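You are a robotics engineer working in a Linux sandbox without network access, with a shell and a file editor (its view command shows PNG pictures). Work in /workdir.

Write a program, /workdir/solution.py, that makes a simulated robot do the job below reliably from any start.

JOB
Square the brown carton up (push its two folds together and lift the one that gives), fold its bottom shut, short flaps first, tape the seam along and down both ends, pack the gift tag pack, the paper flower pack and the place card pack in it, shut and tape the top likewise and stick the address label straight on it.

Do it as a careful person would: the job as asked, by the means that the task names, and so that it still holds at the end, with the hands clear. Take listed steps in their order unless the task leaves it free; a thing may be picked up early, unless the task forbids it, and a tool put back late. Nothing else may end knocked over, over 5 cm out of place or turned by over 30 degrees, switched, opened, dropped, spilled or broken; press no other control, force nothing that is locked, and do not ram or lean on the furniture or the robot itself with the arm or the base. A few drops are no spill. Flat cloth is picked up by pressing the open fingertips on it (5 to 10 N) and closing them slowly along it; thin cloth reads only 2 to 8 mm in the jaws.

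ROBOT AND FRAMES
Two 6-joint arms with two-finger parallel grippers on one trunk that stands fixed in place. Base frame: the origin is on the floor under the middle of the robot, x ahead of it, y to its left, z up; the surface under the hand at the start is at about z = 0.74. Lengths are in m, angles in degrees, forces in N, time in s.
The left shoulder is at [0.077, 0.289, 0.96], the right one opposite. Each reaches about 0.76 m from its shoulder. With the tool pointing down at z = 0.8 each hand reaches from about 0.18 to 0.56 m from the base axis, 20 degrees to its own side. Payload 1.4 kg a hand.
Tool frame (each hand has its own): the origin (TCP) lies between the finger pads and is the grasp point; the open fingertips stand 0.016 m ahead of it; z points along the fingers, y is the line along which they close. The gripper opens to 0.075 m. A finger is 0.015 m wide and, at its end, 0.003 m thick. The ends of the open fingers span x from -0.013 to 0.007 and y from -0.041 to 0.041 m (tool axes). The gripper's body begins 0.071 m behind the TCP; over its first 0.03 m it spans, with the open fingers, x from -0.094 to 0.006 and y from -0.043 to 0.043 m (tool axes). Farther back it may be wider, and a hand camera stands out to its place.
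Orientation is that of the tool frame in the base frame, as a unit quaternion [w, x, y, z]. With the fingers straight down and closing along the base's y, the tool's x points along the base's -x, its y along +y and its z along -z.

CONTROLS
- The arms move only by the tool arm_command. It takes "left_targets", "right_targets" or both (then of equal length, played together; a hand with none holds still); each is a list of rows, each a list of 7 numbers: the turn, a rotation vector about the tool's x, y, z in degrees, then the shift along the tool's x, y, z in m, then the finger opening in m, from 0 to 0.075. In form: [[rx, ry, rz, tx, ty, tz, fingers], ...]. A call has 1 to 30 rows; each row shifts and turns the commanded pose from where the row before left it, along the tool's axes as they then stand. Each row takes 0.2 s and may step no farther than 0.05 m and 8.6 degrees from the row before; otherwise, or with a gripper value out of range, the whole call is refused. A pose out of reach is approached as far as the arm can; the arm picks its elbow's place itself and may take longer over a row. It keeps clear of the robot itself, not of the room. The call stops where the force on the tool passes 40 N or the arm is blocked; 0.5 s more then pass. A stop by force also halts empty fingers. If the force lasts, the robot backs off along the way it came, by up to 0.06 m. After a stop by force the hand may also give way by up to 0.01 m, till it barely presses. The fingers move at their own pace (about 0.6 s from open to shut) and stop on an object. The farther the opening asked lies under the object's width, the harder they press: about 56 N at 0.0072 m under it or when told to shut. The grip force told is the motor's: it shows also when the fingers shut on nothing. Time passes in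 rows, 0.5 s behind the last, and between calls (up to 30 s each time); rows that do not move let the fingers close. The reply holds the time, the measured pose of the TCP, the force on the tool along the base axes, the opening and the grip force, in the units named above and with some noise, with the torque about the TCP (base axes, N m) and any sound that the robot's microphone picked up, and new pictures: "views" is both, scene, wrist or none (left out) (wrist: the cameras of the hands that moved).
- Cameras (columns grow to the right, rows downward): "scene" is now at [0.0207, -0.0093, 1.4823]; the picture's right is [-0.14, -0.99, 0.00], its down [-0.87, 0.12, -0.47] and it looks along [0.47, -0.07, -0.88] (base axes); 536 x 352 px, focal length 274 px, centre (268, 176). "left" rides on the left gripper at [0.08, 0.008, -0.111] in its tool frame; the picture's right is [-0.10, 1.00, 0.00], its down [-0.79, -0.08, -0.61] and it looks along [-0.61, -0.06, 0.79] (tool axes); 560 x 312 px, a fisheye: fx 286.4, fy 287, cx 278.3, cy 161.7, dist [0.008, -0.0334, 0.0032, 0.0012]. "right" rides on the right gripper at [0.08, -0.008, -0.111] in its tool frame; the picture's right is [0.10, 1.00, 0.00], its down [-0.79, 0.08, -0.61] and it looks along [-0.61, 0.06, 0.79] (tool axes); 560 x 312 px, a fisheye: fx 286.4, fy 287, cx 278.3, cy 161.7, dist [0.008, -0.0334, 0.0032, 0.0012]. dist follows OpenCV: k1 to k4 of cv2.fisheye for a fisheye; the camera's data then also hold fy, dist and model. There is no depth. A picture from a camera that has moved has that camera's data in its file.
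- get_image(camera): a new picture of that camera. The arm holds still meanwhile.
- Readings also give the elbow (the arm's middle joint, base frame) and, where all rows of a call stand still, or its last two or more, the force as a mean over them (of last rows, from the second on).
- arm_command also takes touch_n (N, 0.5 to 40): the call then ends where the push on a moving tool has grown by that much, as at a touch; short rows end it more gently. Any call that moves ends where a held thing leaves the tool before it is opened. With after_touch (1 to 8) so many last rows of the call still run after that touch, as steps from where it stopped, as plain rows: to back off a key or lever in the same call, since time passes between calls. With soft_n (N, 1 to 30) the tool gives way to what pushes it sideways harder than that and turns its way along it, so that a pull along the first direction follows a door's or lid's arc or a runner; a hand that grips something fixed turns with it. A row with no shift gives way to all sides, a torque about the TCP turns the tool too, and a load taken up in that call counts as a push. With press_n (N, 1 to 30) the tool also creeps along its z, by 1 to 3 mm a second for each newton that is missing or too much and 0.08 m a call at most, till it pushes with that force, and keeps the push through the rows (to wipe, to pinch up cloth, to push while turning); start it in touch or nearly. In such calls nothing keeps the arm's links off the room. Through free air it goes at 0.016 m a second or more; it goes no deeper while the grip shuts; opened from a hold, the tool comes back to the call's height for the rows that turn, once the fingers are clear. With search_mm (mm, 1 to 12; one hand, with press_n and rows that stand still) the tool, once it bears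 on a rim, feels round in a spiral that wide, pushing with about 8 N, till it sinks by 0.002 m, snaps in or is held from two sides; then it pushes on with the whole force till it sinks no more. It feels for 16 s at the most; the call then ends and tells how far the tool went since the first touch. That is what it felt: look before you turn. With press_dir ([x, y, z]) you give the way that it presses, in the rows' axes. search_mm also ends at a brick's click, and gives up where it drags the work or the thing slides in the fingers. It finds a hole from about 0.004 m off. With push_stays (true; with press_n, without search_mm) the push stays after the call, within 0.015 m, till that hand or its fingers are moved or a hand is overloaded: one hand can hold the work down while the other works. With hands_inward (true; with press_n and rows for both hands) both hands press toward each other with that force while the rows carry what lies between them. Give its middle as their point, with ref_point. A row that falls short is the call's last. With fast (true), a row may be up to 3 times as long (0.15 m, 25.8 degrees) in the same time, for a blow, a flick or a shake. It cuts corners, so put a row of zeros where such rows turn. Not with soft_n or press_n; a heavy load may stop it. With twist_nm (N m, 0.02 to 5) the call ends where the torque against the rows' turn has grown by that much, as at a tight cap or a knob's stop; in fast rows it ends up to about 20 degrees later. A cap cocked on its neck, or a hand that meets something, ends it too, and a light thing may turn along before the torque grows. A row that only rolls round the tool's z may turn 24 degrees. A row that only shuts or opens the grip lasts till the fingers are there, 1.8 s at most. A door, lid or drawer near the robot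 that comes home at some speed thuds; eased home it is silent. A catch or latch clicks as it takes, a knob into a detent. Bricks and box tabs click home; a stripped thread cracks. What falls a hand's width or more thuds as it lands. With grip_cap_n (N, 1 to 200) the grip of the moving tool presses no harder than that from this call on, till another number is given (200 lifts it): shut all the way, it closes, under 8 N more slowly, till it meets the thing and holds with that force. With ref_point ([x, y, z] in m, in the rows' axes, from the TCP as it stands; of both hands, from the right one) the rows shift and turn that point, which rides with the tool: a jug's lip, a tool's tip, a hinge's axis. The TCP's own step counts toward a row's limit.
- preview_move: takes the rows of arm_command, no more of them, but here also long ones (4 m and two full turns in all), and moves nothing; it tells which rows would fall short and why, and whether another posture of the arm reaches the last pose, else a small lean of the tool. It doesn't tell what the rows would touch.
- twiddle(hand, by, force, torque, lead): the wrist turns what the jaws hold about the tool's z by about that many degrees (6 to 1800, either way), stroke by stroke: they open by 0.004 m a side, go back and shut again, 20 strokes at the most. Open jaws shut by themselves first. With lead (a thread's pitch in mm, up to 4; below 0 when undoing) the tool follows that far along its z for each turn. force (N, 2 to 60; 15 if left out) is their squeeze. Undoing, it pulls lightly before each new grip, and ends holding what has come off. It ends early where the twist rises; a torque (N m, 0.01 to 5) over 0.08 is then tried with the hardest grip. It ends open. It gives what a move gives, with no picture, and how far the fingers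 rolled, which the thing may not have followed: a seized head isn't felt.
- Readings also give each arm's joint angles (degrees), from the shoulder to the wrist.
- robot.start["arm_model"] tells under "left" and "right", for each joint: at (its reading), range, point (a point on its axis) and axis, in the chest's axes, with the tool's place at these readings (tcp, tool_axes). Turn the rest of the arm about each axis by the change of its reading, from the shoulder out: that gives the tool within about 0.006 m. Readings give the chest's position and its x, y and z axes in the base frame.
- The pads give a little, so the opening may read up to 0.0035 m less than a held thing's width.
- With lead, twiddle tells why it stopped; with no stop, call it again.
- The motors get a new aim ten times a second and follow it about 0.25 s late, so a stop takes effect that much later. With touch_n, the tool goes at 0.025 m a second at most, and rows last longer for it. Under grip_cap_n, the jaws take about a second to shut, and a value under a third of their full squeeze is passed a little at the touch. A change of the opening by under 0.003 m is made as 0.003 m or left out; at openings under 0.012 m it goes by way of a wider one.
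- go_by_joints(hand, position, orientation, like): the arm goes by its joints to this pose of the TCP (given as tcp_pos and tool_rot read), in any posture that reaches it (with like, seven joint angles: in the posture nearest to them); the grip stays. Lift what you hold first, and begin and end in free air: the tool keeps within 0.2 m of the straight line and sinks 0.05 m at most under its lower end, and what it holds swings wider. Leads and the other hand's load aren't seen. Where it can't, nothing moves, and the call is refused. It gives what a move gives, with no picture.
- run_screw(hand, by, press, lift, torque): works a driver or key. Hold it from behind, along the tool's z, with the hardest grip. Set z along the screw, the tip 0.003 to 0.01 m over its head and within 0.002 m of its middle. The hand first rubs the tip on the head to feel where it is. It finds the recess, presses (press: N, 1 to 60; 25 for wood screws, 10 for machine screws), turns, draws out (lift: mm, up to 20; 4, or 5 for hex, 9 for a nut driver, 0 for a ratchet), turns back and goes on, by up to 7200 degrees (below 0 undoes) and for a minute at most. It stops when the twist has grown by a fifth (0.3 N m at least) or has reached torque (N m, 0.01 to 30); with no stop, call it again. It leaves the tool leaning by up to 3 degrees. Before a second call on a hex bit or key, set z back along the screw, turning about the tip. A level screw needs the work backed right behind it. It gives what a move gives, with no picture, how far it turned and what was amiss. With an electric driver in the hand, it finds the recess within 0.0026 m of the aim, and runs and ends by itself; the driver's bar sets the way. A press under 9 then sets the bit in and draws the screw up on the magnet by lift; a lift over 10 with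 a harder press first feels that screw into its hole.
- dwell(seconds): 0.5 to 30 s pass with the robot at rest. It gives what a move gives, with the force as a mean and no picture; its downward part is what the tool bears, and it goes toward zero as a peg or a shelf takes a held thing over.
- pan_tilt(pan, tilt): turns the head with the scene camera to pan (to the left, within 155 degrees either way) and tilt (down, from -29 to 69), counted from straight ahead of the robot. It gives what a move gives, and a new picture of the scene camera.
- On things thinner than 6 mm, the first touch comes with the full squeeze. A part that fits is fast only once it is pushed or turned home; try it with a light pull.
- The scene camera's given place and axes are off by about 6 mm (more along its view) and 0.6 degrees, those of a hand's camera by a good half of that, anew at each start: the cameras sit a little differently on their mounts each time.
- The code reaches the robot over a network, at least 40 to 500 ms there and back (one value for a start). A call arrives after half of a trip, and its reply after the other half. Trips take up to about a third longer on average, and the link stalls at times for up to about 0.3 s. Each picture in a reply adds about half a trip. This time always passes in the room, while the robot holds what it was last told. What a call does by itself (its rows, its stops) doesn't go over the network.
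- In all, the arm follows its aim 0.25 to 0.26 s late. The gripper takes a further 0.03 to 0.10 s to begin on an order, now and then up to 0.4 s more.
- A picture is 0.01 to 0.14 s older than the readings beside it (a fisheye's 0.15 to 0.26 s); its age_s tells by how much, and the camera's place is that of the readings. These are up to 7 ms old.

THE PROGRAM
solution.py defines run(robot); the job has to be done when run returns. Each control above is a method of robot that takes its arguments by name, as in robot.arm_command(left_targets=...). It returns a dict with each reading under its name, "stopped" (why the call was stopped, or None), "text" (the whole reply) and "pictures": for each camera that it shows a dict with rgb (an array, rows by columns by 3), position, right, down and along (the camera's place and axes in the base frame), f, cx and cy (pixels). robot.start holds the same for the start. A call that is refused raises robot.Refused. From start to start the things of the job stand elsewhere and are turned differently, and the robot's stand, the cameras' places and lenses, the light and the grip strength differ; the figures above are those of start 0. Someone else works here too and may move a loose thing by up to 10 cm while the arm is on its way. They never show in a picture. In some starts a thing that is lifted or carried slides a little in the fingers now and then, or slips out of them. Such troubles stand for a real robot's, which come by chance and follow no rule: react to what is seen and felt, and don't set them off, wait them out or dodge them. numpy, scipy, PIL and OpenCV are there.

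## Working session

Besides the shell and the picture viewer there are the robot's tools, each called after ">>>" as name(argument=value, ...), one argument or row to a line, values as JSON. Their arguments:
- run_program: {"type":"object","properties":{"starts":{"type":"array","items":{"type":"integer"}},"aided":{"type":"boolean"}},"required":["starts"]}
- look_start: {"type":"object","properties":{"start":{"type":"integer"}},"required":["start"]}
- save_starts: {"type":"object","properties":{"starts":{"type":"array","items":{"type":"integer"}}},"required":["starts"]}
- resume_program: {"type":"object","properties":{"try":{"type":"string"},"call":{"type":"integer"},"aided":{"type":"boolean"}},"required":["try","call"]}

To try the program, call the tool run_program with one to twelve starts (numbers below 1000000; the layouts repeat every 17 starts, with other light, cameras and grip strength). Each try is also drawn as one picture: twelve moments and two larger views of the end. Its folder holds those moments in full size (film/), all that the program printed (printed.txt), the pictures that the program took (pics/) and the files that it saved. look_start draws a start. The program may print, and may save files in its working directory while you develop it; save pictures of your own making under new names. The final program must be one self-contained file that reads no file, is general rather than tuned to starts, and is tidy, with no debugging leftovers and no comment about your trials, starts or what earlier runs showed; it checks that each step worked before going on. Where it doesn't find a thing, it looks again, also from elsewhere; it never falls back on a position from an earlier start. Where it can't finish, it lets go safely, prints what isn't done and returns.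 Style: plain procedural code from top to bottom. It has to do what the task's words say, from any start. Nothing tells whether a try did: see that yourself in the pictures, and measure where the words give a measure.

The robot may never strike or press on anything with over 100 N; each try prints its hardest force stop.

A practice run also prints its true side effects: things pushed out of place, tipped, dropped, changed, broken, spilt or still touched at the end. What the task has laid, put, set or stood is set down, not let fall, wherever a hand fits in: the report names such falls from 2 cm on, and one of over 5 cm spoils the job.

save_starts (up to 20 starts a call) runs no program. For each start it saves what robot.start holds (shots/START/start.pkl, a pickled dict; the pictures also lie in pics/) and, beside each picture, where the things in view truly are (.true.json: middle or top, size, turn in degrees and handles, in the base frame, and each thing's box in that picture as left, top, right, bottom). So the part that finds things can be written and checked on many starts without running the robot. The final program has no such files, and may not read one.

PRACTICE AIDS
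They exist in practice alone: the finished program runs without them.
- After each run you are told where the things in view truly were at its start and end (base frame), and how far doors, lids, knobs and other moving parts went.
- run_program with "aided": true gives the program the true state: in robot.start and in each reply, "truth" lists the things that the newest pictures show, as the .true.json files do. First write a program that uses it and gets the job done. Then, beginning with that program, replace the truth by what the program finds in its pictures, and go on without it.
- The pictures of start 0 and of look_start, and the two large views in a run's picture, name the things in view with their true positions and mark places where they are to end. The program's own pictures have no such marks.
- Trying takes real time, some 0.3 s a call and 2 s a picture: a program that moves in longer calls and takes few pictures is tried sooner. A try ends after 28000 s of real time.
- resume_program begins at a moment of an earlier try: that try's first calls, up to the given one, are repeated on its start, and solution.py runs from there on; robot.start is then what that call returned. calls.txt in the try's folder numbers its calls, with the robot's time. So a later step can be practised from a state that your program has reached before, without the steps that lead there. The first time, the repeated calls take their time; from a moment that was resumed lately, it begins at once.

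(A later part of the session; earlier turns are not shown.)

```bash
cd /workdir; cat src/f_survey.py src/g_carton.py
```

```text
# ---------------------------------------------------------------- getting to know the room and the robot's errors

CAMERA = vec(0.08, 0, -0.111)
HEAD = (-15, 60)


def viewpoints(h, target, near, far, lean=55):
    """Sets of joint angles, clear of everything, from which the hand's camera has the target in view."""
    azimuth, tilt, distance, roll = np.random.default_rng(0).uniform((0, 0, near, 0), (360, lean, far, 360), (4000, 4)).T
    sights = rot(Z, azimuth) @ rot(Y, tilt) @ rot(Z, roll) @ DOWN
    tools = sights @ rot(Y, 22)
    q = [ik(h, p, R) for p, R in zip(target - sights[:, :, 2] * distance[:, None] - tools @ CAMERA, tools)]
    q = np.array([angles for angles in q if leeway(angles) > 6] + [JOINT_LOW])
    q = q[:-1][((room_gap(h, q) > 0.05) & (arm_gap({h: q, OTHER[h]: joints(OTHER[h])}) > 0.07))[:-1]]
    if len(q) == 0:
        raise Trouble('no place for the hand to look from')
    return q


def varied(q, start, count):
    """Some of these postures, as unlike each other as can be, in an order that makes short ways."""
    weights, chosen, order = (1.5, 1.5, 1, 1, 1, 0.6), [q[0]], [start]
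    while len(chosen) < min(count, len(q)):
        chosen.append(q[np.linalg.norm((q[:, None] - np.array(chosen)) * weights, axis=2).min(1).argmax()])
    while chosen:
        order.append(chosen.pop(int(np.argmin([np.linalg.norm(order[-1] - angles) for angles in chosen]))))
    return order[1:]


def look_from(h, goal):
    travel(grip=0.075, **{h: goal})
    fingers(h, 0.075, hold=0)
    return look(h)


def look_round(h, target, count):
    """Pictures of a target with the hand's camera, from several sides."""
    for q in varied(viewpoints(h, target, 0.3, 0.42), joints(h), count):
        yield look_from(h, (*fk(h, q), []))


def look_along(h, target, way):
    """A near picture of a target with the hand's camera, taken about in that direction."""
    views = viewpoints(h, target, 0.2, 0.28, 70)
    p, R = fk(h, views)
    sights = target - p - R @ CAMERA
    best = np.argmax(sights @ way / np.linalg.norm(sights, axis=1) - 0.002 * np.linalg.norm(views - joints(h), axis=1))
    return look_from(h, (p[best], R[best], []))


def turn_head(pan, tilt):
    return develop('scene', call('pan_tilt', pan=pan, tilt=tilt))


def carton_edges(pic, guess, least):
    """Points on the flat carton's outline, in its own frame, with the normals and pixels of their edges in the picture."""
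    def model(v):
        return placed([(colour, (c - Z * TABLE) @ turn(vec(*v[4:], 0)).T + Z * (TABLE + v[3])) for colour, c in SHAPES['flat carton']], v)
    v, _ = search(pic, model, np.r_[guess, 0, 0, 0], 0.07, (-12, -8, -4, 0, 4, 8, 12))
    v, share = fit([pic], model, v, (0.02, 0.02, 4, 0.025, 5, 5), (24, 16, 12, 8, 5, 3, 3))
    weights, normals, pixels, _ = outline(pic, model(v), 3)
    good = np.abs(misses(pic, model(v), (weights, normals, pixels))) < (1.5 if share > least else 0)
    return weights[good] @ np.vstack([c for _, c in SHAPES['flat carton']]), normals[good], pixels[good]


def solve_errors(pics):
    """The errors of the arms and of the cameras' mounts that make all pictures of the flat carton agree.

    Where the hands begin, their readings are taken to be right within a few millimetres."""
    first = {h: joints(h, S['robot'].start) for h in HANDS}
    usual = np.r_[[0, 0.8, 0, 0, 0, 0, 0, 0, 0, 0, -0.8] * 2, np.zeros(18), WHERE['flat carton']]
    spread = np.r_[[0.5, 0.6, 0.6, 2.5, 1.3, 3.5, 14, 7, 6, 0.35, 0.6] * 2, [0.25, 0.25, 0.15, 2.2, 2.2, 2.2] * 2,
                   0.45, 0.45, 0.2, 2.5, 2.5, 12, 0.03, 0.03, 3]

    def unpack(x):
        x = usual + x * spread
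        return dict(zip(HANDS, x[:22].reshape(2, 11))), dict(zip(HANDS + ('scene',), x[22:40].reshape(3, 6))), x[40:]

    def corrected(errors, mount):
        return [{**pic, **camera_pose(pic, errors, mount[pic['camera']])} for pic in pics]

    def residuals(x):
        errors, mount, v = unpack(x)
        return np.concatenate([(fk(h, first[h], errors[h])[0] - fk(h, first[h], AS_READ)[0]) / (0.0025, 0.0035, 0.003) for h in HANDS]
                              + [((project(pic, points @ rot(Z, v[2]).T + flat(v)) - pixels) * normals).sum(1)
                                 for pic, (points, normals, pixels) in zip(corrected(errors, mount), edges)])
    x = np.zeros(len(spread))
    for least in (0.55, 0.45, 0.45):
        errors, mount, v = unpack(x)
        edges = [carton_edges(pic, v, least) for pic in corrected(errors, mount)]
        trust = np.repeat([0.015 if pic['camera'] in HANDS else 0.2 for pic in pics], [len(e[0]) for e in edges])
        for scale in (30, 10, 3, 2, 2):
            r = residuals(x)
            J = np.column_stack([residuals(x + d) - r for d in np.eye(len(x)) * 0.01]) * 100
            w = np.r_[np.ones(6), trust / (1 + (r[6:] / scale) ** 2)]
            x -= np.linalg.solve(J.T @ (J * w[:, None]) + np.eye(len(x)), J.T @ (w * r) + x)
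        used = [pic['camera'] for pic, e in zip(pics, edges) if len(e[0]) > 40]
        if len(used) == len(pics):
            break
    S['seen'] = ('calibration', used.count('left'), used.count('right'), round(float(np.median(np.abs(r))), 2))  #dev
    if min(used.count(h) for h in HANDS) < 3 or 'scene' not in used or np.median(np.abs(r)) > 1.3:
        raise Trouble('the pictures of the carton do not agree')
    S['errors'], S['mount'], v = unpack(x)
    note('flat carton', v)
    aim_as_told()


def note_surroundings():
    """The leaflet, other things and a wall stand behind and beside the work; the hands keep out of there."""
    far, edge = max(0.58, WHERE['flat carton'][0] + 0.21), WHERE['feeder'][1] - 0.08
    ROOM['beyond'] = [(vec(far + 0.14, edge - 0.3, 0.835), rot(Y, 23), vec(0.09, 0.3, 0.19)),
                      (vec(WHERE['feeder'][0] + 0.35, 0.3, TABLE), np.eye(3), vec(0.2, 0.3, 0.09)),
                      (vec(0.4, min(-0.77, lying(WHERE['gun'])[0][1] - 0.3) - 0.1, 1), np.eye(3), vec(1, 0.1, 1))]


def look_over():
    """Looks the table over, from several head poses if need be."""
    WHERE.clear()
    ROOM.clear()
    ROOM['beyond'] = [(vec(0.45, 0, TABLE), np.eye(3), vec(0.3, 0.7, 0.08)), (vec(0.4, -0.87, 1), np.eye(3), vec(1, 0.1, 1))]
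    travel(**AWAY)
    locate('flat carton', turn_head(*HEAD), USUAL_AREA['flat carton'], 0.35, every_turn('flat carton'))
    S['colours'].clear()
    survey(develop('scene', S['reply']))
    for head in ((5, 66), (-35, 56), (-15, 48)):
        if len(WHERE) < len(USUAL_AREA):
            survey(turn_head(*head))
            survey(turn_head(*HEAD))
    for name in ('flat carton', 'gun', 'feeder'):
        if name not in WHERE:
            raise Trouble('the %s is not found' % name)
    note_surroundings()


def calibrate():
    """Finds the things, then learns from pictures of the flat carton how far the arms and cameras are off."""
    look_over()
    pics = []
    for h in HANDS:
        pics += look_round(h, flat(WHERE['flat carton'], TABLE), 6 + 2 * S['attempt'])
        travel(**{h: AWAY[h]})
    if has_moved('flat carton', model_of('flat carton')):
        raise Trouble('the flat carton has moved')
    solve_errors(pics + [develop('scene', S['reply'])])
    survey(develop('scene', S['reply']))


def find_again(name, hands=HANDS):
    """Takes the hands out of the way and looks for a thing all over the table: with the head, then with their cameras."""
    guess = WHERE.get(name, USUAL_AREA[name])
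    travel(**{h: AWAY[h] for h in hands})
    if locate(name, look('scene'), guess, 0.35, every_turn(name)):
        return
    found = any(locate(name, turn_head(*head), guess, 0.35, every_turn(name)) for head in ((-40, 56), (10, 64)))
    turn_head(*HEAD)
    for h in hands:
        found = found or any(locate(name, pic, guess, 0.25, every_turn(name)) for pic in look_round(h, flat(guess, TABLE), 4))
        travel(**{h: AWAY[h]})
    if not found:
        raise Trouble('the %s is not found' % name)


def find_packs():
    for name in PACKS:
        if name not in WHERE:
            find_again(name)
    S['table edge'] = min(WHERE['flat carton'][0] - 0.12, *(WHERE[name][0] - 0.035 for name in PACKS))


def reach_over(h, name, hover):
    """Brings a hand over a thing and finds that with the hand's camera. Tells whether it is still about where it was."""
    before = WHERE[name]
    if locate(name, look_from(h, hover), before, 0.11, np.arange(-36, 37, 12)):
        return np.all(np.abs(WHERE[name] - before) < (0.025, 0.025, 20))
    find_again(name, [h])
    stayed = np.all(np.abs(WHERE[name] - before) < (0.008, 0.008, 8))
    if stayed:
        travel(**{h: hover})
    return stayed


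# ---------------------------------------------------------------- the carton, once it is squared

LENGTH, WIDTH, HEIGHT, FLAP = 0.224, 0.154, 0.091, 0.076
STANCES = {'lying': (TABLE + 0.0785, rot(Y, -90)), 'on its flaps': (TABLE + 0.1215, np.eye(3)), 'upright': (TABLE + 0.0475, np.eye(3))}
LONG, SHORT = slice(4, 6), slice(6, 8)


def carton_parts(v):
    """The numbers are x, y, turn and shear, then how far the upper and any lower flaps (far, near, left, right) lean inward."""
    height, axes = STANCES[S['stance']]
    across = rot(Z, v[3]) @ X
    height -= (S['stance'] == 'lying') * (1 - cos(v[3])) * WIDTH / 2
    parts = [block(NOTHING, vec(WIDTH + 0.003, LENGTH + 0.003, HEIGHT), np.column_stack([across, Y, Z]))]
    for k, angle in enumerate(v[4:]):
        up, short = (Z, -Z)[k // 4], k // 2 % 2
        hinge, along, size = ((across * WIDTH / 2, Y, LENGTH - 0.01), (Y * LENGTH / 2, across, WIDTH - 0.008))[short]
        hinge = hinge * (1, -1)[k % 2]
        way = up * cos(angle) - unit(hinge - along * (hinge @ along)) * sin(angle)
        parts.append(block(hinge + up * (HEIGHT / 2 - 0.003 * short) + way * FLAP / 2, vec(size, FLAP, 0.003),
                           np.column_stack([along, way, np.cross(along, way)])))
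    return [('brown', corners @ axes.T + Z * height) for corners in parts]


def carton_model(v):
    return placed(carton_parts(v), v)


def note_carton(v):
    note('carton', v, carton_parts(v))


def foresee(stance, v):
    """Keeps a way in which the carton may stand after the next moves; the last of them is the intended one."""
    S['guesses'] = [(stance, v)] + (S['guesses'] or [(S['stance'], WHERE['carton'])])


def foresee_flaps(pair, angle):
    v = WHERE['carton'].copy()
    v[pair] = angle
    foresee(S['stance'], v)


def carton():
    """The middle of the carton's rim, and its axes: y lies along the seam."""
    v = WHERE['carton']
    return flat(v, STANCES[S['stance']][0] + HEIGHT / 2), rot(Z, v[2])


def lookout(h):
    """A pose from which the hand's camera sees the carton from the hand's own side."""
    target = flat(WHERE['carton'], STANCES[S['stance']][0] + 0.03)
    poses = []
    for azimuth, tilt, distance in ((60, 55, 0.34), (45, 58, 0.34), (75, 55, 0.34), (60, 45, 0.32), (35, 50, 0.32), (90, 50, 0.32)):
        sight = rot(Z, -SIDE[h] * azimuth) @ rot(Y, -tilt) @ DOWN
        R = sight @ rot(Y, 25)
        poses.append((target - sight[:, 2] * distance - R @ CAMERA, R, []))
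    return max(poses, key=lambda goal: min(3, leeway(ik(h, *goal[:2])), room_gap(h, ik(h, *goal[:2]), 0.075) * 100))


def carton_fits(pics, guesses, turns):
    """Lays the carton on the pictures in one guessed way after another. Gives the share that fits, the stance and the numbers."""
    for S['stance'], guess in guesses:
        spread = np.r_[0.01, 0.01, 5, 2, np.full(len(guess) - 4, 5)]
        for pic, reach in zip([None] + pics, (0, 0.13, 0.04, 0.04)):
            start = guess if pic is None else search(pic, carton_model, guess, reach, turns)[0]
            v, share = fit(pics, carton_model, start, spread, (12, 12, 8, 5, 3, 3))
            yield share, S['stance'], v


def watch(turns=(-8, 0, 8), enough=0.5, trust=0.05):
    """Looks at the carton with the head's and the free hands' cameras and notes how it stands.

    Where the pictures hardly decide, the way that was intended counts for a little more."""
    hands = [h for h in HANDS if not S['held'][h]]
    for _ in range(3):
        guesses = S['guesses'] or [(S['stance'], WHERE['carton'])]
        S['stance'], expected = guesses[0]
        note_carton(expected)
        travel(grip=0.075, **{h: lookout(h) for h in hands})
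        pics, fits = [look(camera) for camera in ['scene'] + hands], []
        for found in carton_fits(pics, guesses, turns):
            fits.append(found)
            if found[0] > enough:
                break
        share, S['stance'], v = fits[np.argmax([found[0] + trust * (k <= len(pics)) for k, found in enumerate(fits)])]
        S['seen'] = ('carton', len(fits), round(float(share), 2))  #dev
        note_carton(v)
        if share <= 0.36:
            travel(**AWAY)
            pic = look('scene')
            fits = [(*search(pic, carton_model, guess, 0.16, np.arange(-90, 90, 10)), S['stance']) for S['stance'], guess in guesses]
            v, _, S['stance'] = max(fits, key=lambda found: found[1])
            note_carton(v)
        elif np.linalg.norm(v[:2] - expected[:2]) < 0.06:
            S['guesses'] = []
            return pics
        S['guesses'] = [(S['stance'], v)] + guesses
    raise Trouble('the carton does not look as it should')


def has_moved(name, model):
    """Tells from a picture of the scene whether a thing has left its place, and notes the new one."""
    pic = look('scene')
    here = search(pic, model, WHERE[name], 0.003, (0,))[1]
    v, match = search(pic, model, WHERE[name], 0.13, (-20, -10, 0, 10, 20))
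    S['seen'] = (name, round(float(here), 2), round(float(match), 2))  #dev
    if match < here + 0.04 or np.linalg.norm(v[:2] - WHERE[name][:2]) < 0.009:
        return False
    note(name, v, carton_parts(v) if name == 'carton' else None)
    return True


def approach(goal, *stage, grip=0.0, hands=HANDS):
    """Brings the hands to goal(h, *stage) beside the carton, and makes sure that it is still there."""
    confirmed = False
    for _ in range(4):
        before = WHERE['carton']
        travel(grip=grip, **{h: goal(h, *stage) for h in hands})
        if confirmed or not has_moved('carton', carton_model):
            return
        watch()
        confirmed = np.linalg.norm(WHERE['carton'][:2] - before[:2]) < 0.008
    raise Trouble('the carton does not stay in its place')


def working_spot(y=-0.17, wanted=0.155):
    """Where the carton can be worked on, near this y and with its middle about that far from the other things."""
    spots = np.array([(x, y, 0.76) for x in np.arange(0.41, 0.451, 0.01) for y in np.arange(-0.26, -0.165, 0.01)])
    room = np.min([outside(spots, box) for name in (*PACKS, 'feeder') for box in ROOM.get(name, ())], 0)
    usual = vec(0.43 + 0.15 * (WHERE['carton'][0] - 0.43), y, 0.76)
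    return flat(spots[np.argmax(3 * np.minimum(room, wanted) - np.linalg.norm((spots - usual) * (2, 1, 1), axis=1))])
```

```bash
cd /workdir; cat src/i_tape.py
```

```text
# ---------------------------------------------------------------- the tape gun

# A grip is the tool's place and axes in the gun's frame, and how far it slants across the handle.
TAPING_GRIP = (HANDLE, frame(-Z, X), 0)
ROLLING_GRIP = (vec(-0.215, 0.033, -0.005), rot(Y, -45) @ DOWN, 0)
MOVING_GRIPS = [(vec(min(-0.215, lean / 1000 - 0.2), 0.033, 0.003 if slant else -0.005), rot(X, slant) @ rot(Y, -lean) @ rot(Z, flip) @ DOWN, slant)
                for slant in (0, -20, 20, -35, 35, -50)
                for lean, flip in ((0, 0), (10, 0), (20, 0), (30, 0), (38, 0), (15, 180), (0, 180), (-15, 180), (-30, 180), (-40, 180))]


def gun_goal(roller, axes, force=None, weight=4.0):
    """The right hand's goal that has the gun's roller at a place, pushing with that force."""
    at, R, _ = S['gun grip']
    return roller + axes @ at, axes @ R, [(f, (point - at) @ R) for f, point in ((force, NOTHING), (Z * weight, ROLL)) if np.any(f)]


def lying(v, up=0.0):
    """The roller's place and the axes of the gun that lies at v."""
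    return flat(v, GUN_HEIGHT + up) - rot(Z, v[2]) @ GUN_MIDDLE, rot(Z, v[2])


def at_handle(grip, v, back=0.0):
    """The right hand's goal at the handle of the lying gun, or that far before it."""
    (at, R, slant), (roller, G) = grip, lying(v)
    return roller + G @ (at + rot(X, slant) @ Z * back), G @ R, []


def roller():
    """Where the gun's roller is, and the gun's axes."""
    (p, R), (at, G, _) = pose('right'), S['gun grip']
    return p - R @ G.T @ at, R @ G.T


def swing_gun(to, axes):
    start, first = roller()
    v = rotvec(first.T @ axes)
    go(right=[gun_goal(start + (to - start) * t, first @ turn(v * t)) for t in np.linspace(0.1, 1, 10)], step=0.04)


def parking_place():
    """A place for the gun, clear of the carton while that is flat, where the hand can take it in the grip for taping."""
    places = (WHERE['flat carton'], squaring_place()) if 'flat carton' in ROOM else ()
    carton_room = [(flat(v, GUN_HEIGHT), rot(Z, v[2]), vec(0.122, 0.186, 0.1)) for v in places]
    for y in np.arange(-0.585, -0.72, -0.01):
        heading = math.degrees(math.atan2(y + 0.3, 0.32)) + 78
        G = rot(Z, heading)
        place = vec(0.38, y, GUN_HEIGHT) - G @ HANDLE
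        if all(outside(place + G @ ROLL, box) > 0.115 and outside(place, box) > 0.06 for box in carton_room):
            break
    return vec(*(place + G @ GUN_MIDDLE)[:2], heading)


def grip_ease(grip, *places):
    """How well the hand gets to the gun in a grip, and with it to these places; 3 is enough."""
    leeways = [leeway(ik('right', *at_handle(grip, v, 0.04)[:2])) for v in (WHERE['gun'], *places)]
    return min(3, ease('right', at_handle(grip, WHERE['gun'], 0.01), 0.055) + 3, *leeways)


def take_gun(grips, *places):
    """Takes the gun up in the first of these grips that serves for these places. In a slanting one it only takes hold of it."""
    for _ in range(4):
        grip = max(grips, key=lambda grip: grip_ease(grip, *places))
        if leeway(ik('right', *at_handle(grip, WHERE['gun'])[:2])) < -19:
            raise Trouble('the tape gun is out of reach')
        at, R, slants = grip
        if not reach_over('right', 'gun', at_handle((at + X * 0.08 * (R[0, 0] > 0), R, slants), WHERE['gun'], 0.13)):
            continue
        go(right=[at_handle(grip, WHERE['gun'], back) for back in (0.05, 0)], step=0.025, grip=0.052 if slants else 0.06)
        fingers('right', 0.0, hold=4 if slants else 2, squeeze=8 if slants else 200)
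        if 0.017 < gap('right') < (0.045 if slants else 0.027):
            S.setdefault('gun home', WHERE['gun'])
            S['gun grip'], S['held']['right'] = grip, 'gun'
            del ROOM['gun']
            if not slants:
                go(right=[gun_goal(*lying(WHERE['gun'], 0.04))], step=0.02)
            return
        fingers('right', 0.06)
        go(right=[at_handle(grip, WHERE['gun'], 0.1)])
    raise Trouble('the tape gun cannot be gripped')


def lay_gun(v):
    """Carries the gun to a place and lays it down. In a slanting grip it is only dragged there."""
    grip = S['gun grip']
    if grip[2]:
        go(right=[at_handle(grip, v)], step=0.015)
    else:
        go(right=[gun_goal(*lying(v, 0.04))], step=0.035)
        go(right=[gun_goal(*lying(v, 0.008)), at_handle(grip, v)], step=0.014)
    let_go('right', 0.052 if grip[2] else 0.06)
    note('gun', v)
    go(right=[at_handle(grip, v, 0.09)])


def topple_gun(v):
    """Pushes the gun that stands on its roll over onto its flat side. The fingertips rise with the roll's face."""
    def goal(R, out, up):
        return tip(flat(v, TABLE + up) - way * (0.027 + finger_stands_out(R, way, 0.02) + out), R)
    way = -rot(Z, v[2]) @ Y
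    R = max((aimed(azimuth, tilt, roll) for tilt in (55, 40, 20) for azimuth in range(-120, 31, 15) for roll in (0, 90, -90)),
            key=lambda R: min(8, ease('right', goal(R, 0.02, 0.068), 0.0), leeway(ik('right', *goal(R, -0.06, 0.116)[:2]))) + 3 * R[:, 2] @ way)
    travel(grip=0.0, right=goal(R, 0.03, 0.13))
    go(right=[goal(R, 0.02, 0.068)], step=0.02)
    go(right=[goal(R, -0.045, 0.114), goal(R, -0.06, 0.116), goal(R, -0.03, 0.17)], step=0.01)


def roll_gun_over():
    """Turns the upturned gun over in the hand till it leans toward its flat side, and lets it sink there."""
    carry_gun(parking_place())
    take_gun([ROLLING_GRIP])
    axes = rot(Z, -12) @ rot(Y, 43) @ rot(X, 124)
    place = vec(0.47, -0.51, TABLE + 0.063) - axes @ (GUN_MIDDLE + GUN_MIDDLE - ROLL)
    swing_gun(place + Z * 0.025, axes)
    go(right=[gun_goal(place, axes)], step=0.008)
    let_go('right', 0.06)
    p, R = pose('right')
    go(right=[(p - R[:, 2] * 0.06, R, []), (p - R[:, 2] * 0.07 + Z * 0.06, R, [])], step=0.012)
    ROOM['gun'] = [(vec(0.45, -0.55, TABLE), np.eye(3), vec(0.12, 0.12, 0.11))]


def drag_gun(to):
    """Slides the gun a part of the way to a place, under the fingertips."""
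    def handiness(R):
        q = np.array([ik('right', *tip(p, R)[:2]) for p in (start + Z * 0.05, start, end)])
        return min(20, 5 * leeway(q), 1000 * room_gap('right', q, 0.0, ['gun']).min()) - 10 * R[2, 2]
    S.setdefault('gun home', WHERE['gun'])
    start, way = flat(WHERE['gun'], GUN_HEIGHT + 0.027), flat(to - WHERE['gun'])
    end = start + unit(way) * min(0.12, np.linalg.norm(way))
    R = max((aimed(azimuth, tilt) for tilt in (0, 15, 30, 45) for azimuth in range(-90, 31, 15)), key=handiness)
    travel(grip=0.0, right=tip(start + Z * 0.05, R))
    drag('right', R, start, end)
    note('gun', WHERE['gun'] + end - start)


def sight_gun(pic, seen, reach, turns):
    """Adds what a picture shows to the place and the score of each stance, and notes the gun in the best one."""
    if 'carton' in WHERE:
        pic['free'] *= paint(pic, carton_model(WHERE['carton'])) == 0
    for stance, (guess, score) in seen.items():
        v, sure = sight(lambda v: placed(gun_parts(stance, (pic['at'] - flat(v, GUN_HEIGHT)) @ rot(Z, v[2])), v), pic, guess, reach, turns, 0)
        seen[stance] = (v if sure else guess, score + sure)
    S['gun stance'] = max(seen, key=lambda stance: seen[stance][1])
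    note('gun', seen[S['gun stance']][0])
    return seen[S['gun stance']][1] > 0


def find_fallen_gun():
    travel(**AWAY)
    seen = dict.fromkeys(GUN_STANCES, (vec(0.48, -0.55, 0), 0))
    found = sight_gun(turn_head(-40, 56), seen, 0.3, every_turn('gun'))
    turn_head(*HEAD)
    if not found:
        find_again('gun')
        seen = dict.fromkeys(GUN_STANCES, (WHERE['gun'], 0))
    sight_gun(look_along('right', flat(WHERE['gun'], GUN_HEIGHT), vec(0.4, -0.2, -0.9)), seen, 0.08, np.arange(-30, 31, 7.5))


def right_gun():
    """Finds the gun wherever it has fallen, brings its handle within reach and turns it the right way up."""
    for _ in range(9):
        find_fallen_gun()
        v, parking = WHERE['gun'], parking_place()
        if S['gun stance'] not in ('flat', 'upturned'):
            topple_gun(v)
        elif np.linalg.norm(v[:2] - parking[:2]) > 0.05 and max(grip_ease(grip) for grip in MOVING_GRIPS if not grip[2]) < 0:
            drag_gun(parking)
        elif S['gun stance'] == 'upturned':
            roll_gun_over()
        else:
            return
    raise Trouble('the tape gun does not get the right way up')


def carry_gun(to):
    for _ in range(5):
        if np.linalg.norm(WHERE['gun'][:2] - to[:2]) < 0.025 and abs(wrap(WHERE['gun'][2] - to[2])) < 10:
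            return
        take_gun(MOVING_GRIPS, to)
        lay_gun(to)
        find_again('gun', ['right'])
    raise Trouble('the tape gun does not get to its place')


def move_gun(to):
    if S['attempt']:
        right_gun()
    carry_gun(to)


def park_gun():
    S['parking'] = parking_place()
    move_gun(S['parking'])


def put_gun_back():
    move_gun(S.get('gun home', WHERE['gun']))


# ---------------------------------------------------------------- taping

def holding_seam(up, down=0.0):
    """The left hand's goal with a fingertip on each long flap, near the seam's left end."""
    rim, W = carton()
    return tip(rim + W @ Y * 0.07 + Z * up, W @ rot(X, -48) @ rot(Z, -90) @ DOWN, -Z * down)


def backing(out=0.0, up=0.0, force=0.0):
    """The left hand's goal with its fingertips on the left end wall."""
    rim, W = carton()
    return tip(rim + W @ vec(0, 0.117 + out, up - 0.03), W @ rot(Y, -12) @ rot(X, -40) @ DOWN, -W @ Y * force)


def lay_strip():
    """Holds the long flaps shut and tapes the seam from beyond its middle to the right end and down that wall."""
    def roll(*stages, step=0.01, **other):
        go(right=[gun_goal(rim + W @ (drift + (0, y, z)), axes, W @ vec(0, *force)) for y, z, force in stages], step=step, **other)
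        trace((roller()[0] - rim) @ W - drift * Z)  #dev
        return (roller()[0] - rim) @ W - drift * Z

    def steer(*stages, **options):
        drift[0] -= roll(*stages, **options)[0]
    approach(lambda h: holding_seam(0.08), grip=0.052, hands=['left'])
    go(left=[holding_seam(*w) for w in ((0.04, 2), (0.02, 8), (0.003, 13))], step=0.012)
    rim, W = carton()
    axes, drift = frame(-W @ X, W @ vec(0, 0.105, -1)), np.zeros(3)
    top, end = 0.0155, -0.126
    S['parking'] = parking_place()
    take_gun([TAPING_GRIP])
    swing_gun(rim + W @ vec(0, -0.22, 0.055), axes)
    steer((-0.02, 0.05, (0, 0)), step=0.03)
    foresee_flaps(LONG, 90)
    for _ in range(3):
        z = roll((0, top - 0.016, (0, 0)))[2]
        drift[2] += z - top
        if z > top - 0.01:
            break
    steer((0, top, (0, -7)), (0.03, top, (0, -7)))
    steer((-0.04, top, (-1.5, -7)))
    steer((-0.1, top, (-1.5, -7)))
    go(left=[holding_seam(0.012), holding_seam(0.035), backing(0.02, 0.055), backing(0.014)], grip=0.0, step=0.025)
    roll((-0.112, top, (0, -6)), (-0.124, top - 0.006, (0, -2.5)), (-0.132, -0.008, (0, -0.5)), left=[backing()])
    push = 9.5 + 1.5 * S['strips'][0]
    for z, down in ((-0.016, 0), (-0.058, 1), (-0.008, -1)):
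        roll((end, z, (push, -down)), left=[backing(force=push - 1)], step=0.008)
    S['strips'][0] += 1
    roll((end - 0.012, -0.008, (0, 0)), (-0.23, 0.055, (0, 0)), left=[backing(0.004), backing(0.03, 0.06)], step=0.025)
    swing_gun(*lying(S['parking'], 0.045))
    lay_gun(S['parking'])


def tape_shows(pics, points, across):
    """Whether the pictures show tape at these points of the carton: they are warmer in colour than the card to their sides."""
    rim, W = carton()
    more = []
    for pic in pics:
        pixels = project(pic, rim + (points[:, None] + np.outer((-0.046, -0.038, -0.006, 0.006, 0.038, 0.046), X)) @ W.T)
        warm, free = sample(pic['warm'], pixels), sample(pic['free'], pixels).min(1) > 0.99
        facing = (pic['at'] - rim - points @ W.T) @ W @ across > 0.06
        more.append(np.where(free & facing, warm[:, 2:4].mean(1) - np.median(warm[:, [0, 1, 4, 5]], axis=1), -1))
    if np.sort(np.max(more, 0))[0] < 0.18: print('tape', np.sort(np.max(more, 0) * 100).round().astype(int)[[0, 1, -1]], end=' ')  #dev
    return np.mean(np.max(more, 0) > 0.1) > 0.9


def half_is_taped():
    """Tape has to show on the top and on the end wall. Where the light hides it, three strips and flaps that stay shut will do."""
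    pics = watch()
    if S['strips'][0] >= 3:
        return WHERE['carton'][LONG].min() > 75
    rim, W = carton()
    top, wall = np.outer(np.linspace(0.01, -0.105, 12), Y) + Z * 0.003, np.outer(np.linspace(-0.008, -0.04, 5), Z) - Y * 0.114
    if tape_shows(pics, top, Z) and tape_shows(pics, wall, -Y):
        return True
    pics.append(look_along('right', rim + W @ wall[2], W @ vec(0, 0.9, -0.4)))
    return tape_shows(pics, top, Z) and tape_shows(pics, wall, -Y)


def tape_right_half():
    move_gun(S['parking'])
    while not (S['strips'][0] and half_is_taped()):
        if S['strips'][0] > 3:
            raise Trouble('the tape does not stick')
        straighten()
        lay_strip()


# ---------------------------------------------------------------- turning the carton

def aimed(azimuth, tilt, roll=0):
    """The tool's axes when it leans from straight down toward a heading; unrolled, its camera is underneath."""
    return rot(Z, azimuth) @ rot(Y, -tilt) @ rot(Z, roll) @ DOWN


def finger_stands_out(R, way, depth):
    """How far the shut fingers reach from their tips in a level direction, within that height above the tips."""
    ends = np.array([(x, y, 0) for x in (-0.009, 0.006) for y in (-0.003, 0.003)])
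    roots = np.array([(x, y, -0.087) for x in (-0.095, 0.006) for y in (-0.026, 0.026)])
    points = np.vstack([ends + (roots - ends) * t for t in np.linspace(0, 1, 30)]) @ R.T
    return (points[points[:, 2] <= depth] @ way).max()


def push_round(contact, normal, wanted):
    """Turns the carton to the wanted heading with two fingertips on opposite walls, and brings it to the working spot."""
    def goal(h, t, out=0.0, up=0.0):
        (rim, _), s = carton(), SIDE[h]
        W = rot(Z, WHERE['carton'][2] + wrap(wanted - WHERE['carton'][2], 360) * t)
        outward = W @ normal * s
        R = aimed(-62, 48) if h == 'left' else aimed(65, 40)
        at = rim + flat(S['spot'] - rim) * t + W @ contact * s + Z * (up - 0.02)
        return tip(at + outward * (finger_stands_out(R, -outward, 0.022) + out), R)
    approach(goal, 0, 0.016, 0.05)
    for t in (0.33, 0.67, 1):
        v = WHERE['carton']
        foresee(S['stance'], np.r_[v[:2] + (S['spot'][:2] - v[:2]) * t, v[2] + wrap(wanted - v[2]) * t, v[3:]])
    both(goal, [(0, 0.016), (0,)], step=0.015)
    both(goal, [(t,) for t in np.linspace(0.1, 1, 10)], step=0.018)
    both(goal, [(1, 0.018), (1, 0.022, 0.065)], step=0.02)
    watch(turns=(-16, -8, 0, 8, 16))


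def rename_ends():
    """Counts the carton's ends the other way round."""
    v = WHERE['carton'].copy()
    v[2] = wrap(v[2] + 180)
    v[4:] = v[4:].reshape(-1, 2)[:, ::-1].ravel()
    note_carton(v)
    S['strips'].reverse()


def straighten(within=7):
    """Turns the carton till its seam runs from left to right, and keeps it near the working spot."""
    for _ in range(5):
        heading = WHERE['carton'][2]
        astray = np.linalg.norm(WHERE['carton'][:2] - S['spot'][:2]) > 0.045
        if abs(heading) < within and not astray:
            return
        if abs(heading) < (25 * astray if WHERE['carton'][LONG].min() > 30 else 50):
            slide_to_spot()
        elif abs(heading) > 40:
            push_round(vec(math.copysign(0.052, heading), 0.114, 0), Y, 0)
        else:
            push_round(vec(-0.079, math.copysign(0.082, heading), 0) * math.copysign(1, heading), -X * math.copysign(1, heading), 0)
    raise Trouble('the carton does not turn')


def half_turn():
    """Turns the taped half of the seam to the left."""
    S['spot'] = working_spot()
    for _ in range(6):
        if not S['strips'][0]:
            return straighten()
        if WHERE['carton'][2] < -85:
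            rename_ends()
        else:
            push_round(vec(-0.079, 0.082, 0), -X, -102)
    raise Trouble('the carton does not turn')


def clasp(h, part, angle, x, z, out=0.0, force=0.0):
    """A hand's goal with its fingertips on an end wall, that part of the way to the working spot. The hand rolls with the angle."""
    v, s = WHERE['carton'], SIDE[h]
    W = rot(Z, v[2] * (1 - part))
    R = rot(Y, angle - 55) @ rot(X, -58) @ rot(Z, 20) if h == 'left' else rot(Y, 0.55 * angle - 70) @ rot(X, 42) @ rot(Z, -45)
    return tip(flat(v) + (S['spot'] - flat(v)) * part + W @ vec(x, s * (0.117 + out), z), R @ DOWN, force * (0.03 * Z - s * W @ Y))


def slide_to_spot():
    """Slides the carton to the working spot between the fingertips."""
    z = STANCES[S['stance']][0] + 0.015
    approach(clasp, 0, 45, 0, z + 0.05, 0.035)
    foresee(S['stance'], np.r_[S['spot'][:2], 0, WHERE['carton'][3:]])
    both(clasp, [(0, 45, 0, z, 0.012)], step=0.02)
    both(clasp, [(0, 45, 0, z, 0, 1), (0, 45, 0, z, 0, 8), (1, 45, 0, z, 0, 8)], step=0.01)
    both(clasp, [(1, 45, 0, z), (1, 45, 0, z, 0.02), (1, 45, 0, z + 0.05, 0.04)], step=0.015)
    watch()


def tip_over():
    """Clasps the carton's end walls near the robot and lifts it, so that it swings over and lies with its open end to the robot."""
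    if S['stance'] != 'on its flaps':
        return
    straighten()
    S['spot'] = flat((0.425, working_spot(-0.21, 0.2)[1]))
    approach(clasp, 0, 0, -0.046, 0.87, 0.035)
    for stance in ('upright', 'lying'):
        foresee(stance, np.r_[S['spot'][:2], np.zeros(6)])
    both(clasp, [(0, 0, -0.046, 0.84, 0.012)], step=0.02)
    both(clasp, [(0, 0, -0.046, 0.84, 0, 1), (0, 0, -0.046, 0.84, 0, 16)], step=0.008)
    both(clasp, [(*w, 0, 16) for w in ((0.1, 15, -0.038, 0.872), (0.3, 30, -0.025, 0.893), (0.6, 45, -0.012, 0.905), (0.9, 60, 0, 0.906),
                                       (1, 80, -0.004, 0.886), (1, 90, -0.014, 0.862))], step=0.012)
    both(clasp, [(1, 90, -0.014, 0.866), (1, 90, -0.014, 0.868, 0.02), (1, 60, -0.03, 0.92, 0.04)], step=0.015)
    watch()
    if S['stance'] == 'on its flaps':
        raise Trouble('the carton does not tip over')
```

```bash
cd /workdir; cat src/j_pack.py src/k_run.py; cat dev/x9.py dev/mk.sh
```

```text
# ---------------------------------------------------------------- packing

FLOOR = 0.008
# Per pack: its place across the carton, its turn, how far the hand leans away from the wall, and the height that it lies on.
# All of them stay near the middle, where the short flaps pass over them.
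BERTHS = {'gift tag pack': (0.036, 90, 16, FLOOR), 'paper flower pack': (-0.025, 90, -6, FLOOR), 'place card pack': (-0.022, 0, 0, FLOOR + 0.034)}


def pack_goal(name, v, up=0.0):
    """The right hand's goal at a pack; v is where the pack lies, turned as the hand is."""
    return flat(v, TABLE + PACKS[name][1][2] - 0.003 + up), rot(Z, v[2]) @ DOWN, []


def best_grip(name, v):
    """How well the right hand takes a pack at a place, and with which turn against it."""
    return max((ease('right', pack_goal(name, v + (0, 0, half), 0.012), 0.07, [name]), half) for half in (0, 180))


def slide(name):
    """Slides a pack under the left fingertips to where the right hand can take it."""
    def worth(to):
        corners = np.vstack([placed(SHAPES[name], start + (to - start) * t)[0][1] for t in np.linspace(0.2, 1, 9)])
        room = min(outside(corners, box).min() for other in ROOM if other != name for box in ROOM[other])
        return min(12, best_grip(name, to)[0]) + 400 * min(0, room - 0.012) - 15 * np.linalg.norm(to - start)

    def handiness(R):
        eases = [ease('left', tip(flat(v, z), R), opening, [name]) for v, z, opening in ((over, 0.85, 0.075), (start, 0.78, 0.02), (to, 0.78, 0.02))]
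        return min(15, *eases) - 10 * abs(R[0, 2]) + 15 * R[1, 2]
    start, top = WHERE[name], TABLE + PACKS[name][1][2]
    over = start + X * max(0, 0.24 - start[0])
    to = max((vec(x, y, start[2]) for x in np.arange(max(0.26, S['table edge'] + 0.018), 0.47, 0.02) for y in np.arange(-0.08, 0.15, 0.02)), key=worth)
    R = max((rot(X, -aside) @ rot(Y, -lean) @ rot(Z, heading) @ DOWN
             for aside in (0, 18, 35) for lean in range(-36, 25, 12) for heading in range(-180, 180, 30)), key=handiness)
    travel(right=AWAY['right'])
    if reach_over('left', name, tip(flat(over, top + 0.075), R)):
        fingers('left', 0.02)
        drag('left', R, flat(WHERE[name], top), flat(to, top))
        note(name, to)
    travel(left=AWAY['left'])


def holds_pack():
    return 0.04 < gap('right') < 0.064


def take_pack(name, half):
    """Tells whether the right hand has taken the pack up."""
    def goal(up):
        return pack_goal(name, WHERE[name] + (0, 0, half), up)
    travel(left=AWAY['left'])
    if not reach_over('right', name, goal(0.08)):
        return False
    go(right=[goal(0.035), goal(0.008), goal(0)], grip=0.072, step=0.02)
    fingers('right', 0.0, hold=4, squeeze=8)
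    if not holds_pack():
        fingers('right', 0.075)
    go(right=[goal(0.05)], step=0.02)
    if holds_pack():
        S['held']['right'] = name
        del ROOM[name]
    return holds_pack()


def set_back(name):
    """Sets the pack in the right hand down where it was taken from."""
    v = WHERE[name] + (0, 0, best_grip(name, WHERE[name])[1])
    travel(right=pack_goal(name, v, 0.05))
    go(right=[pack_goal(name, v, 0.01), pack_goal(name, v)], step=0.014)
    let_go('right', 0.072)
    note(name, WHERE[name])
    go(right=[pack_goal(name, v, 0.08)])


def in_berth(name, up, part=1.0, lean=1.0):
    """The right hand's goal at a pack's place in the carton, or with a part of its way from the middle and of its lean."""
    (rim, W), (x, heading, angle, level) = carton(), BERTHS[name]
    z = TABLE + level + (PACKS[name][1][2] - 0.003) * cos(angle * lean) + 0.028 * sin(abs(angle * lean)) + up
    return flat(rim + W @ X * x * (part if heading else 1), z), W @ rot(Y, -angle * lean) @ rot(Z, -heading) @ DOWN, []


def over_carton(name):
    (rim, W), (x, heading, _, _) = carton(), BERTHS[name]
    return flat(rim + W @ X * (0 if heading else x), TABLE + 0.173 + PACKS[name][1][2]), W @ rot(Y, -15) @ rot(Z, -heading) @ DOWN, []


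def put_in(name):
    """Sets the pack in the right hand down in the carton."""
    level = BERTHS[name][3]
    travel(right=over_carton(name))
    go(right=[in_berth(name, 0.075 - level, 0.3, 0.7), in_berth(name, 0.012)], step=0.025)
    go(right=[in_berth(name, 0)], step=0.008)
    print('set %.0f' % (1000 * (pose('right')[0] - in_berth(name, 0)[0])[2]), end=' ')  #dev
    if not holds_pack():
        raise Trouble('the %s has left the fingers' % name)
    del WHERE[name]
    let_go('right', 0.066)
    p, R, _ = in_berth(name, 0)
    go(right=[(p - 0.031 * R[:, 2], R, []), in_berth(name, 0.08 - level, 0.3, 0.7), over_carton(name)], step=0.025)


def in_carton(v):
    return outside(flat(v, 0.79), ROOM['carton'][0]) < 0


def find_slipped(name):
    """Looks for a pack that has left the fingers: in the carton, where it may stay, and then on the table."""
    v, sure = sight(model_of(name, BERTHS[name][3]), look_from('right', over_carton(name)), WHERE['carton'][:3], 0.08, every_turn(name))
    if not (sure and in_carton(v)):
        find_again(name)
        v = WHERE[name]
    if in_carton(v):
        del WHERE[name]
        ROOM.pop(name, None)


def pack(name):
    if name in WHERE and name not in ROOM:
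        find_slipped(name)
    for _ in range(8):
        if name not in WHERE:
            return
        well, half = best_grip(name, WHERE[name])
        if well < 2:
            slide(name)
        elif take_pack(name, half):
            put_in(name)
            packed(name)  #dev
    raise Trouble('the %s cannot be taken' % name)


# ---------------------------------------------------------------- the label

def pinching(heading, slope):
    """The left hand's axes when it holds the label by one end, and that points toward a heading."""
    return rot(Z, heading) @ rot(Y, slope) @ rot(Z, S['skew']) @ frame(X, Y)


def at_feeder(back, up=0.0):
    v = WHERE['feeder']
    return tip(flat(v, 0.815 + up) - rot(Z, v[2]) @ X * (0.068 + back), pinching(v[2], 30))


def white_share(pics, middle, axes, half):
    """How much of a level patch the pictures show white."""
    points = middle + (np.stack(np.meshgrid(*[np.linspace(-1, 1, 9)] * 2, [0]), -1).reshape(-1, 3) * (*half, 0)) @ axes.T
    return max(np.mean(sample(colour_map(pic, 'white'), project(pic, points)) > 0) for pic in pics)


def take_label():
    for _ in range(4):
        for S['skew'] in (0, -10, -20, -30):
            if leeway(ik('left', *at_feeder(0)[:2])) > 12:
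                break
        views = viewpoints('left', flat(WHERE['feeder'], 0.81), 0.2, 0.28, 40)
        view = views[np.linalg.norm(views - ik('left', *at_feeder(0.05, 0.03)[:2]), axis=1).argmin()]
        if reach_over('left', 'feeder', (*fk('left', view), [])):
            travel(grip=0.03, left=at_feeder(0.052, 0.03))
            go(left=[at_feeder(0)], step=0.015)
            fingers('left', 0.0)
            S['held']['left'] = 'label'
            go(left=[at_feeder(0.02, 0.01), at_feeder(0.05, 0.04)], step=0.01)
            go(left=[at_feeder(0.06, 0.09)], step=0.02)
            return
    raise Trouble('the label cannot be taken')


def label_back():
    travel(left=at_feeder(0.03, 0.05))
    go(left=[at_feeder(0, 0.02), at_feeder(0, 0.003)], step=0.01)
    let_go('left', 0.02)
    go(left=[at_feeder(0.052, 0.03)], step=0.015)


def label_shows():
    pics = watch()
    rim, W = carton()
    print('label %.2f' % white_share(pics, rim + W @ vec(-0.031, 0, 0.003), W, (0.022, 0.04)), end=' ')  #dev
    return white_share(pics, rim + W @ vec(-0.031, 0, 0.003), W, (0.022, 0.04)) > 0.4


def stick_label():
    """Lays the label on the near half of the top, its free end first, and presses it on."""
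    def holder(y, up):
        rim, W = carton()
        return tip(rim + W @ vec(-0.031, y, 0.004 + up), pinching(WHERE['carton'][2] - 90, 20))

    def presser(y, up, down=0.0):
        rim, W = carton()
        return tip(rim + W @ vec(-0.031, y, 0.004 + up), W @ rot(X, 8) @ rot(Z, -90) @ DOWN, -Z * down)

    def dabs(*places):
        go(right=[goal for y in places for goal in (presser(y, 0.008), presser(y, 0, 1), presser(y, 0, 6), presser(y, 0.008))], step=0.012)
    if not S['held']['left'] and not label_shows():
        take_label()
    approach(lambda h: presser(-0.1, 0.05), grip=0.036, hands=['right'])
    laying = S['held']['left']
    if laying:
        travel(left=holder(0.03, 0.075))
        feeder = rot(Z, WHERE['feeder'][2])
        if white_share([look('scene')], flat(WHERE['feeder'], 0.815) - feeder @ X * 0.022, feeder, (0.025, 0.02)) > 0.4:
            let_go('left', 0.03)
            raise Trouble('the label has stayed on the feeder')
        go(left=[holder(0.03, 0.032), holder(0.0335, 0.016), holder(0.035, 0.006)], step=0.008)
    go(right=[presser(-0.04, 0.025)], step=0.02)
    S['held']['left'] = None
    dabs(-0.04, -0.02)
    go(right=[presser(0, 0.008), presser(0, 0, 1), presser(0, 0, 6)], step=0.012)
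    if laying:
        fingers('left', 0.012)
        go(left=[holder(0.065, 0.006), holder(0.1, 0.03), holder(0.17, 0.06)], step=0.01)
    go(right=[presser(0, 0.008)], step=0.012)
    dabs(0.02, 0.04)
    go(right=[presser(0.02, 0.06)], step=0.02)
    if not label_shows():
        raise Trouble('the label does not show on the carton')


# ---------------------------------------------------------------- the job

TAPING = [('taping one half of the %s', tape_right_half), ('turning the carton round for the %s', half_turn),
          ('taping the other half of the %s', tape_right_half)]
JOB = [('finding the things', calibrate),
       ('finding the packs', find_packs),
       ('laying the tape gun ready', park_gun),
       ('easing the creases', ease_creases),
       ('squaring the carton', square),
       ('standing it bottom up', stand_up),
       ('folding the bottom shut', fold_shut),
       *((words % 'bottom', step) for words, step in TAPING),
       ('tipping the carton over', tip_over),
       ('standing it on its bottom', stand_up),
       ('spreading the top flaps', open_up),
       *(('packing the ' + name, pack, name) for name in PACKS),
       ('looking the packed carton over', watch),
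       ('folding the top shut', fold_shut),
       *((words % 'top', step) for words, step in TAPING),
       ('sticking the label on', stick_label),
       ('putting the tape gun back', put_gun_back)]


def clear_hands():
    """After a trouble: draws the hands back from whatever they are near, and sets down what the right one still holds."""
    aim_as_told()
    play({'right': S['told']['right'][None]}, hold=7)
    if gap('right') < 0.015:
        if S['held']['right'] == 'gun':
            ROOM['gun'] = [(flat(pose('right')[0], TABLE) + X * 0.1, np.eye(3), vec(0.2, 0.2, 0.09))]
        S['held']['right'] = None
    for h in HANDS:
        if not S['held'][h]:
            fingers(h, max(S['grip'][h], 0.015))
        p, R = pose(h)
        if S['held'][h] != 'gun' and room_gap(h, joints(h)) < 0.03:
            go(**{h: [(p - R[:, 2] * 0.04 + Z * 0.04, R, [])]}, step=0.015)
    if S['held']['right'] == 'gun':
        at, axes = roller()
        if axes[2, 2] < 0.7:
            go(right=[gun_goal(at + vec(0, -0.01, 0.06), axes), gun_goal(vec(at[0], min(at[1], S['parking'][1] + 0.04), at[2] + 0.06), axes)], step=0.02)
            swing_gun(*lying(S['parking'], 0.045))
        lay_gun(S['parking'])
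    elif S['held']['right']:
        set_back(S['held']['right'])


def insist(words, step, *arguments):
    """Does a step. After a trouble it finds out how things stand and takes the step up again. Tells whether it worked."""
    for S['attempt'] in range(4):
        try:
            if S['attempt']:
                clear_hands()
                if 'carton' in WHERE:
                    travel(**AWAY)
                    watch(turns=(-30, -15, 0, 15, 30), enough=0.7, trust=0)
            step(*arguments)
            done(words)  #dev
            return True
        except Trouble as trouble:
            print('Trouble in %s: %s' % (words, trouble))
            troubled()  #dev
    return False


def withdraw():
    clear_hands()
    if S['held']['left']:
        label_back()
    travel(grip=0.075, **AWAY)


def run(robot):
    begin(robot)
    steps = list(JOB)
    while steps and insist(*steps[0]):
        steps.pop(0)
    WHERE.pop('carton', None)
    insist('taking the hands away', withdraw)
    print('Not done: ' + '; '.join(step[0] for step in steps) + '.' if steps else 'The job is done.')


_ffg, _swing = find_fallen_gun, swing_gun


def find_fallen_gun():
    _ffg()
    t = TRUTH['blue tape gun']
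    m = flat(t['centre']) + rot(Z, t['yaw']) @ vec(0.033, -0.017 * cos(t['tilt']), 0)
    v = WHERE['gun']
    print('[#%d %s' % (S['robot'].n, S['gun stance'][-4:]), (v * (100, 100, 1)).round().astype(int), 'T%d' % t['tilt'], round(1000 * np.linalg.norm((v - m)[:2])), round(wrap(v[2] - t['yaw'])), end='] ')


def swing_gun(to, axes):
    import sys
    if 'rng' not in S:
        S['rng'] = np.random.default_rng(int(WHERE['gun'][0] * 1e7))
    if sys._getframe(1).f_code.co_name == 'lay_strip' and not S['attempt'] and S['rng'].random() < 0.45:
        t = S['rng'].uniform(0.55, 1.0) if axes[2, 2] < 0.5 else S['rng'].uniform(0.0, 0.45)
        s, first = roller()
        v = rotvec(first.T @ axes)
        go(right=[gun_goal(s + (to - s) * u, first @ turn(v * u)) for u in np.linspace(0.1, 1, 10) * t], step=0.04)
        fingers('right', 0.04)
        fingers('right', 0.0)
        raise Trouble('drop %.2f' % t)
    _swing(to, axes)


def troubled():
    import sys, traceback
    if 'drop' not in str(sys.exc_info()[1]):
        print('   at #%d t%.0f' % (S['robot'].n, S['reply']['t']), [(f.name, f.lineno) for f in traceback.extract_tb(sys.exc_info()[2]) if f.name not in ('insist', 'go', 'play', 'call', 'both')][:5])
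#!/bin/bash
# mk.sh [X.py] [RUNDIR CALL]: dev build; mk.sh final: clean build
cd /workdir
if [ "$1" = final ]; then cat src/?_*.py | grep -v "#dev$" > solution.py; python3 -m py_compile solution.py && date; exit; fi
cat src/?_*.py dev/y_dev.py dev/diag.py dev/common.py > solution.py; [ -n "$1" ] && [ "$1" != - ] && cat dev/$1 >> solution.py
python3 - "$2" "$3" >> solution.py <<'PY'
import sys,glob,pickle,base64
if sys.argv[1]:
    call=int(sys.argv[2])
    f=open(glob.glob('/workdir/runs/%s*'%sys.argv[1])[0]+'/state.pkl','rb'); st=None
    while True:
        try: n,*s=pickle.load(f)
        except EOFError: break
        if n==call: st=s
    assert st is not None
    print('\nRESUME_CALL=%d\nRESUME=%r'%(call,base64.b64encode(pickle.dumps(st))))
else: print('\nRESUME_CALL=0\nRESUME=None')
PY
cat dev/z_dev.py >> solution.py; python3 -m py_compile solution.py && date
```

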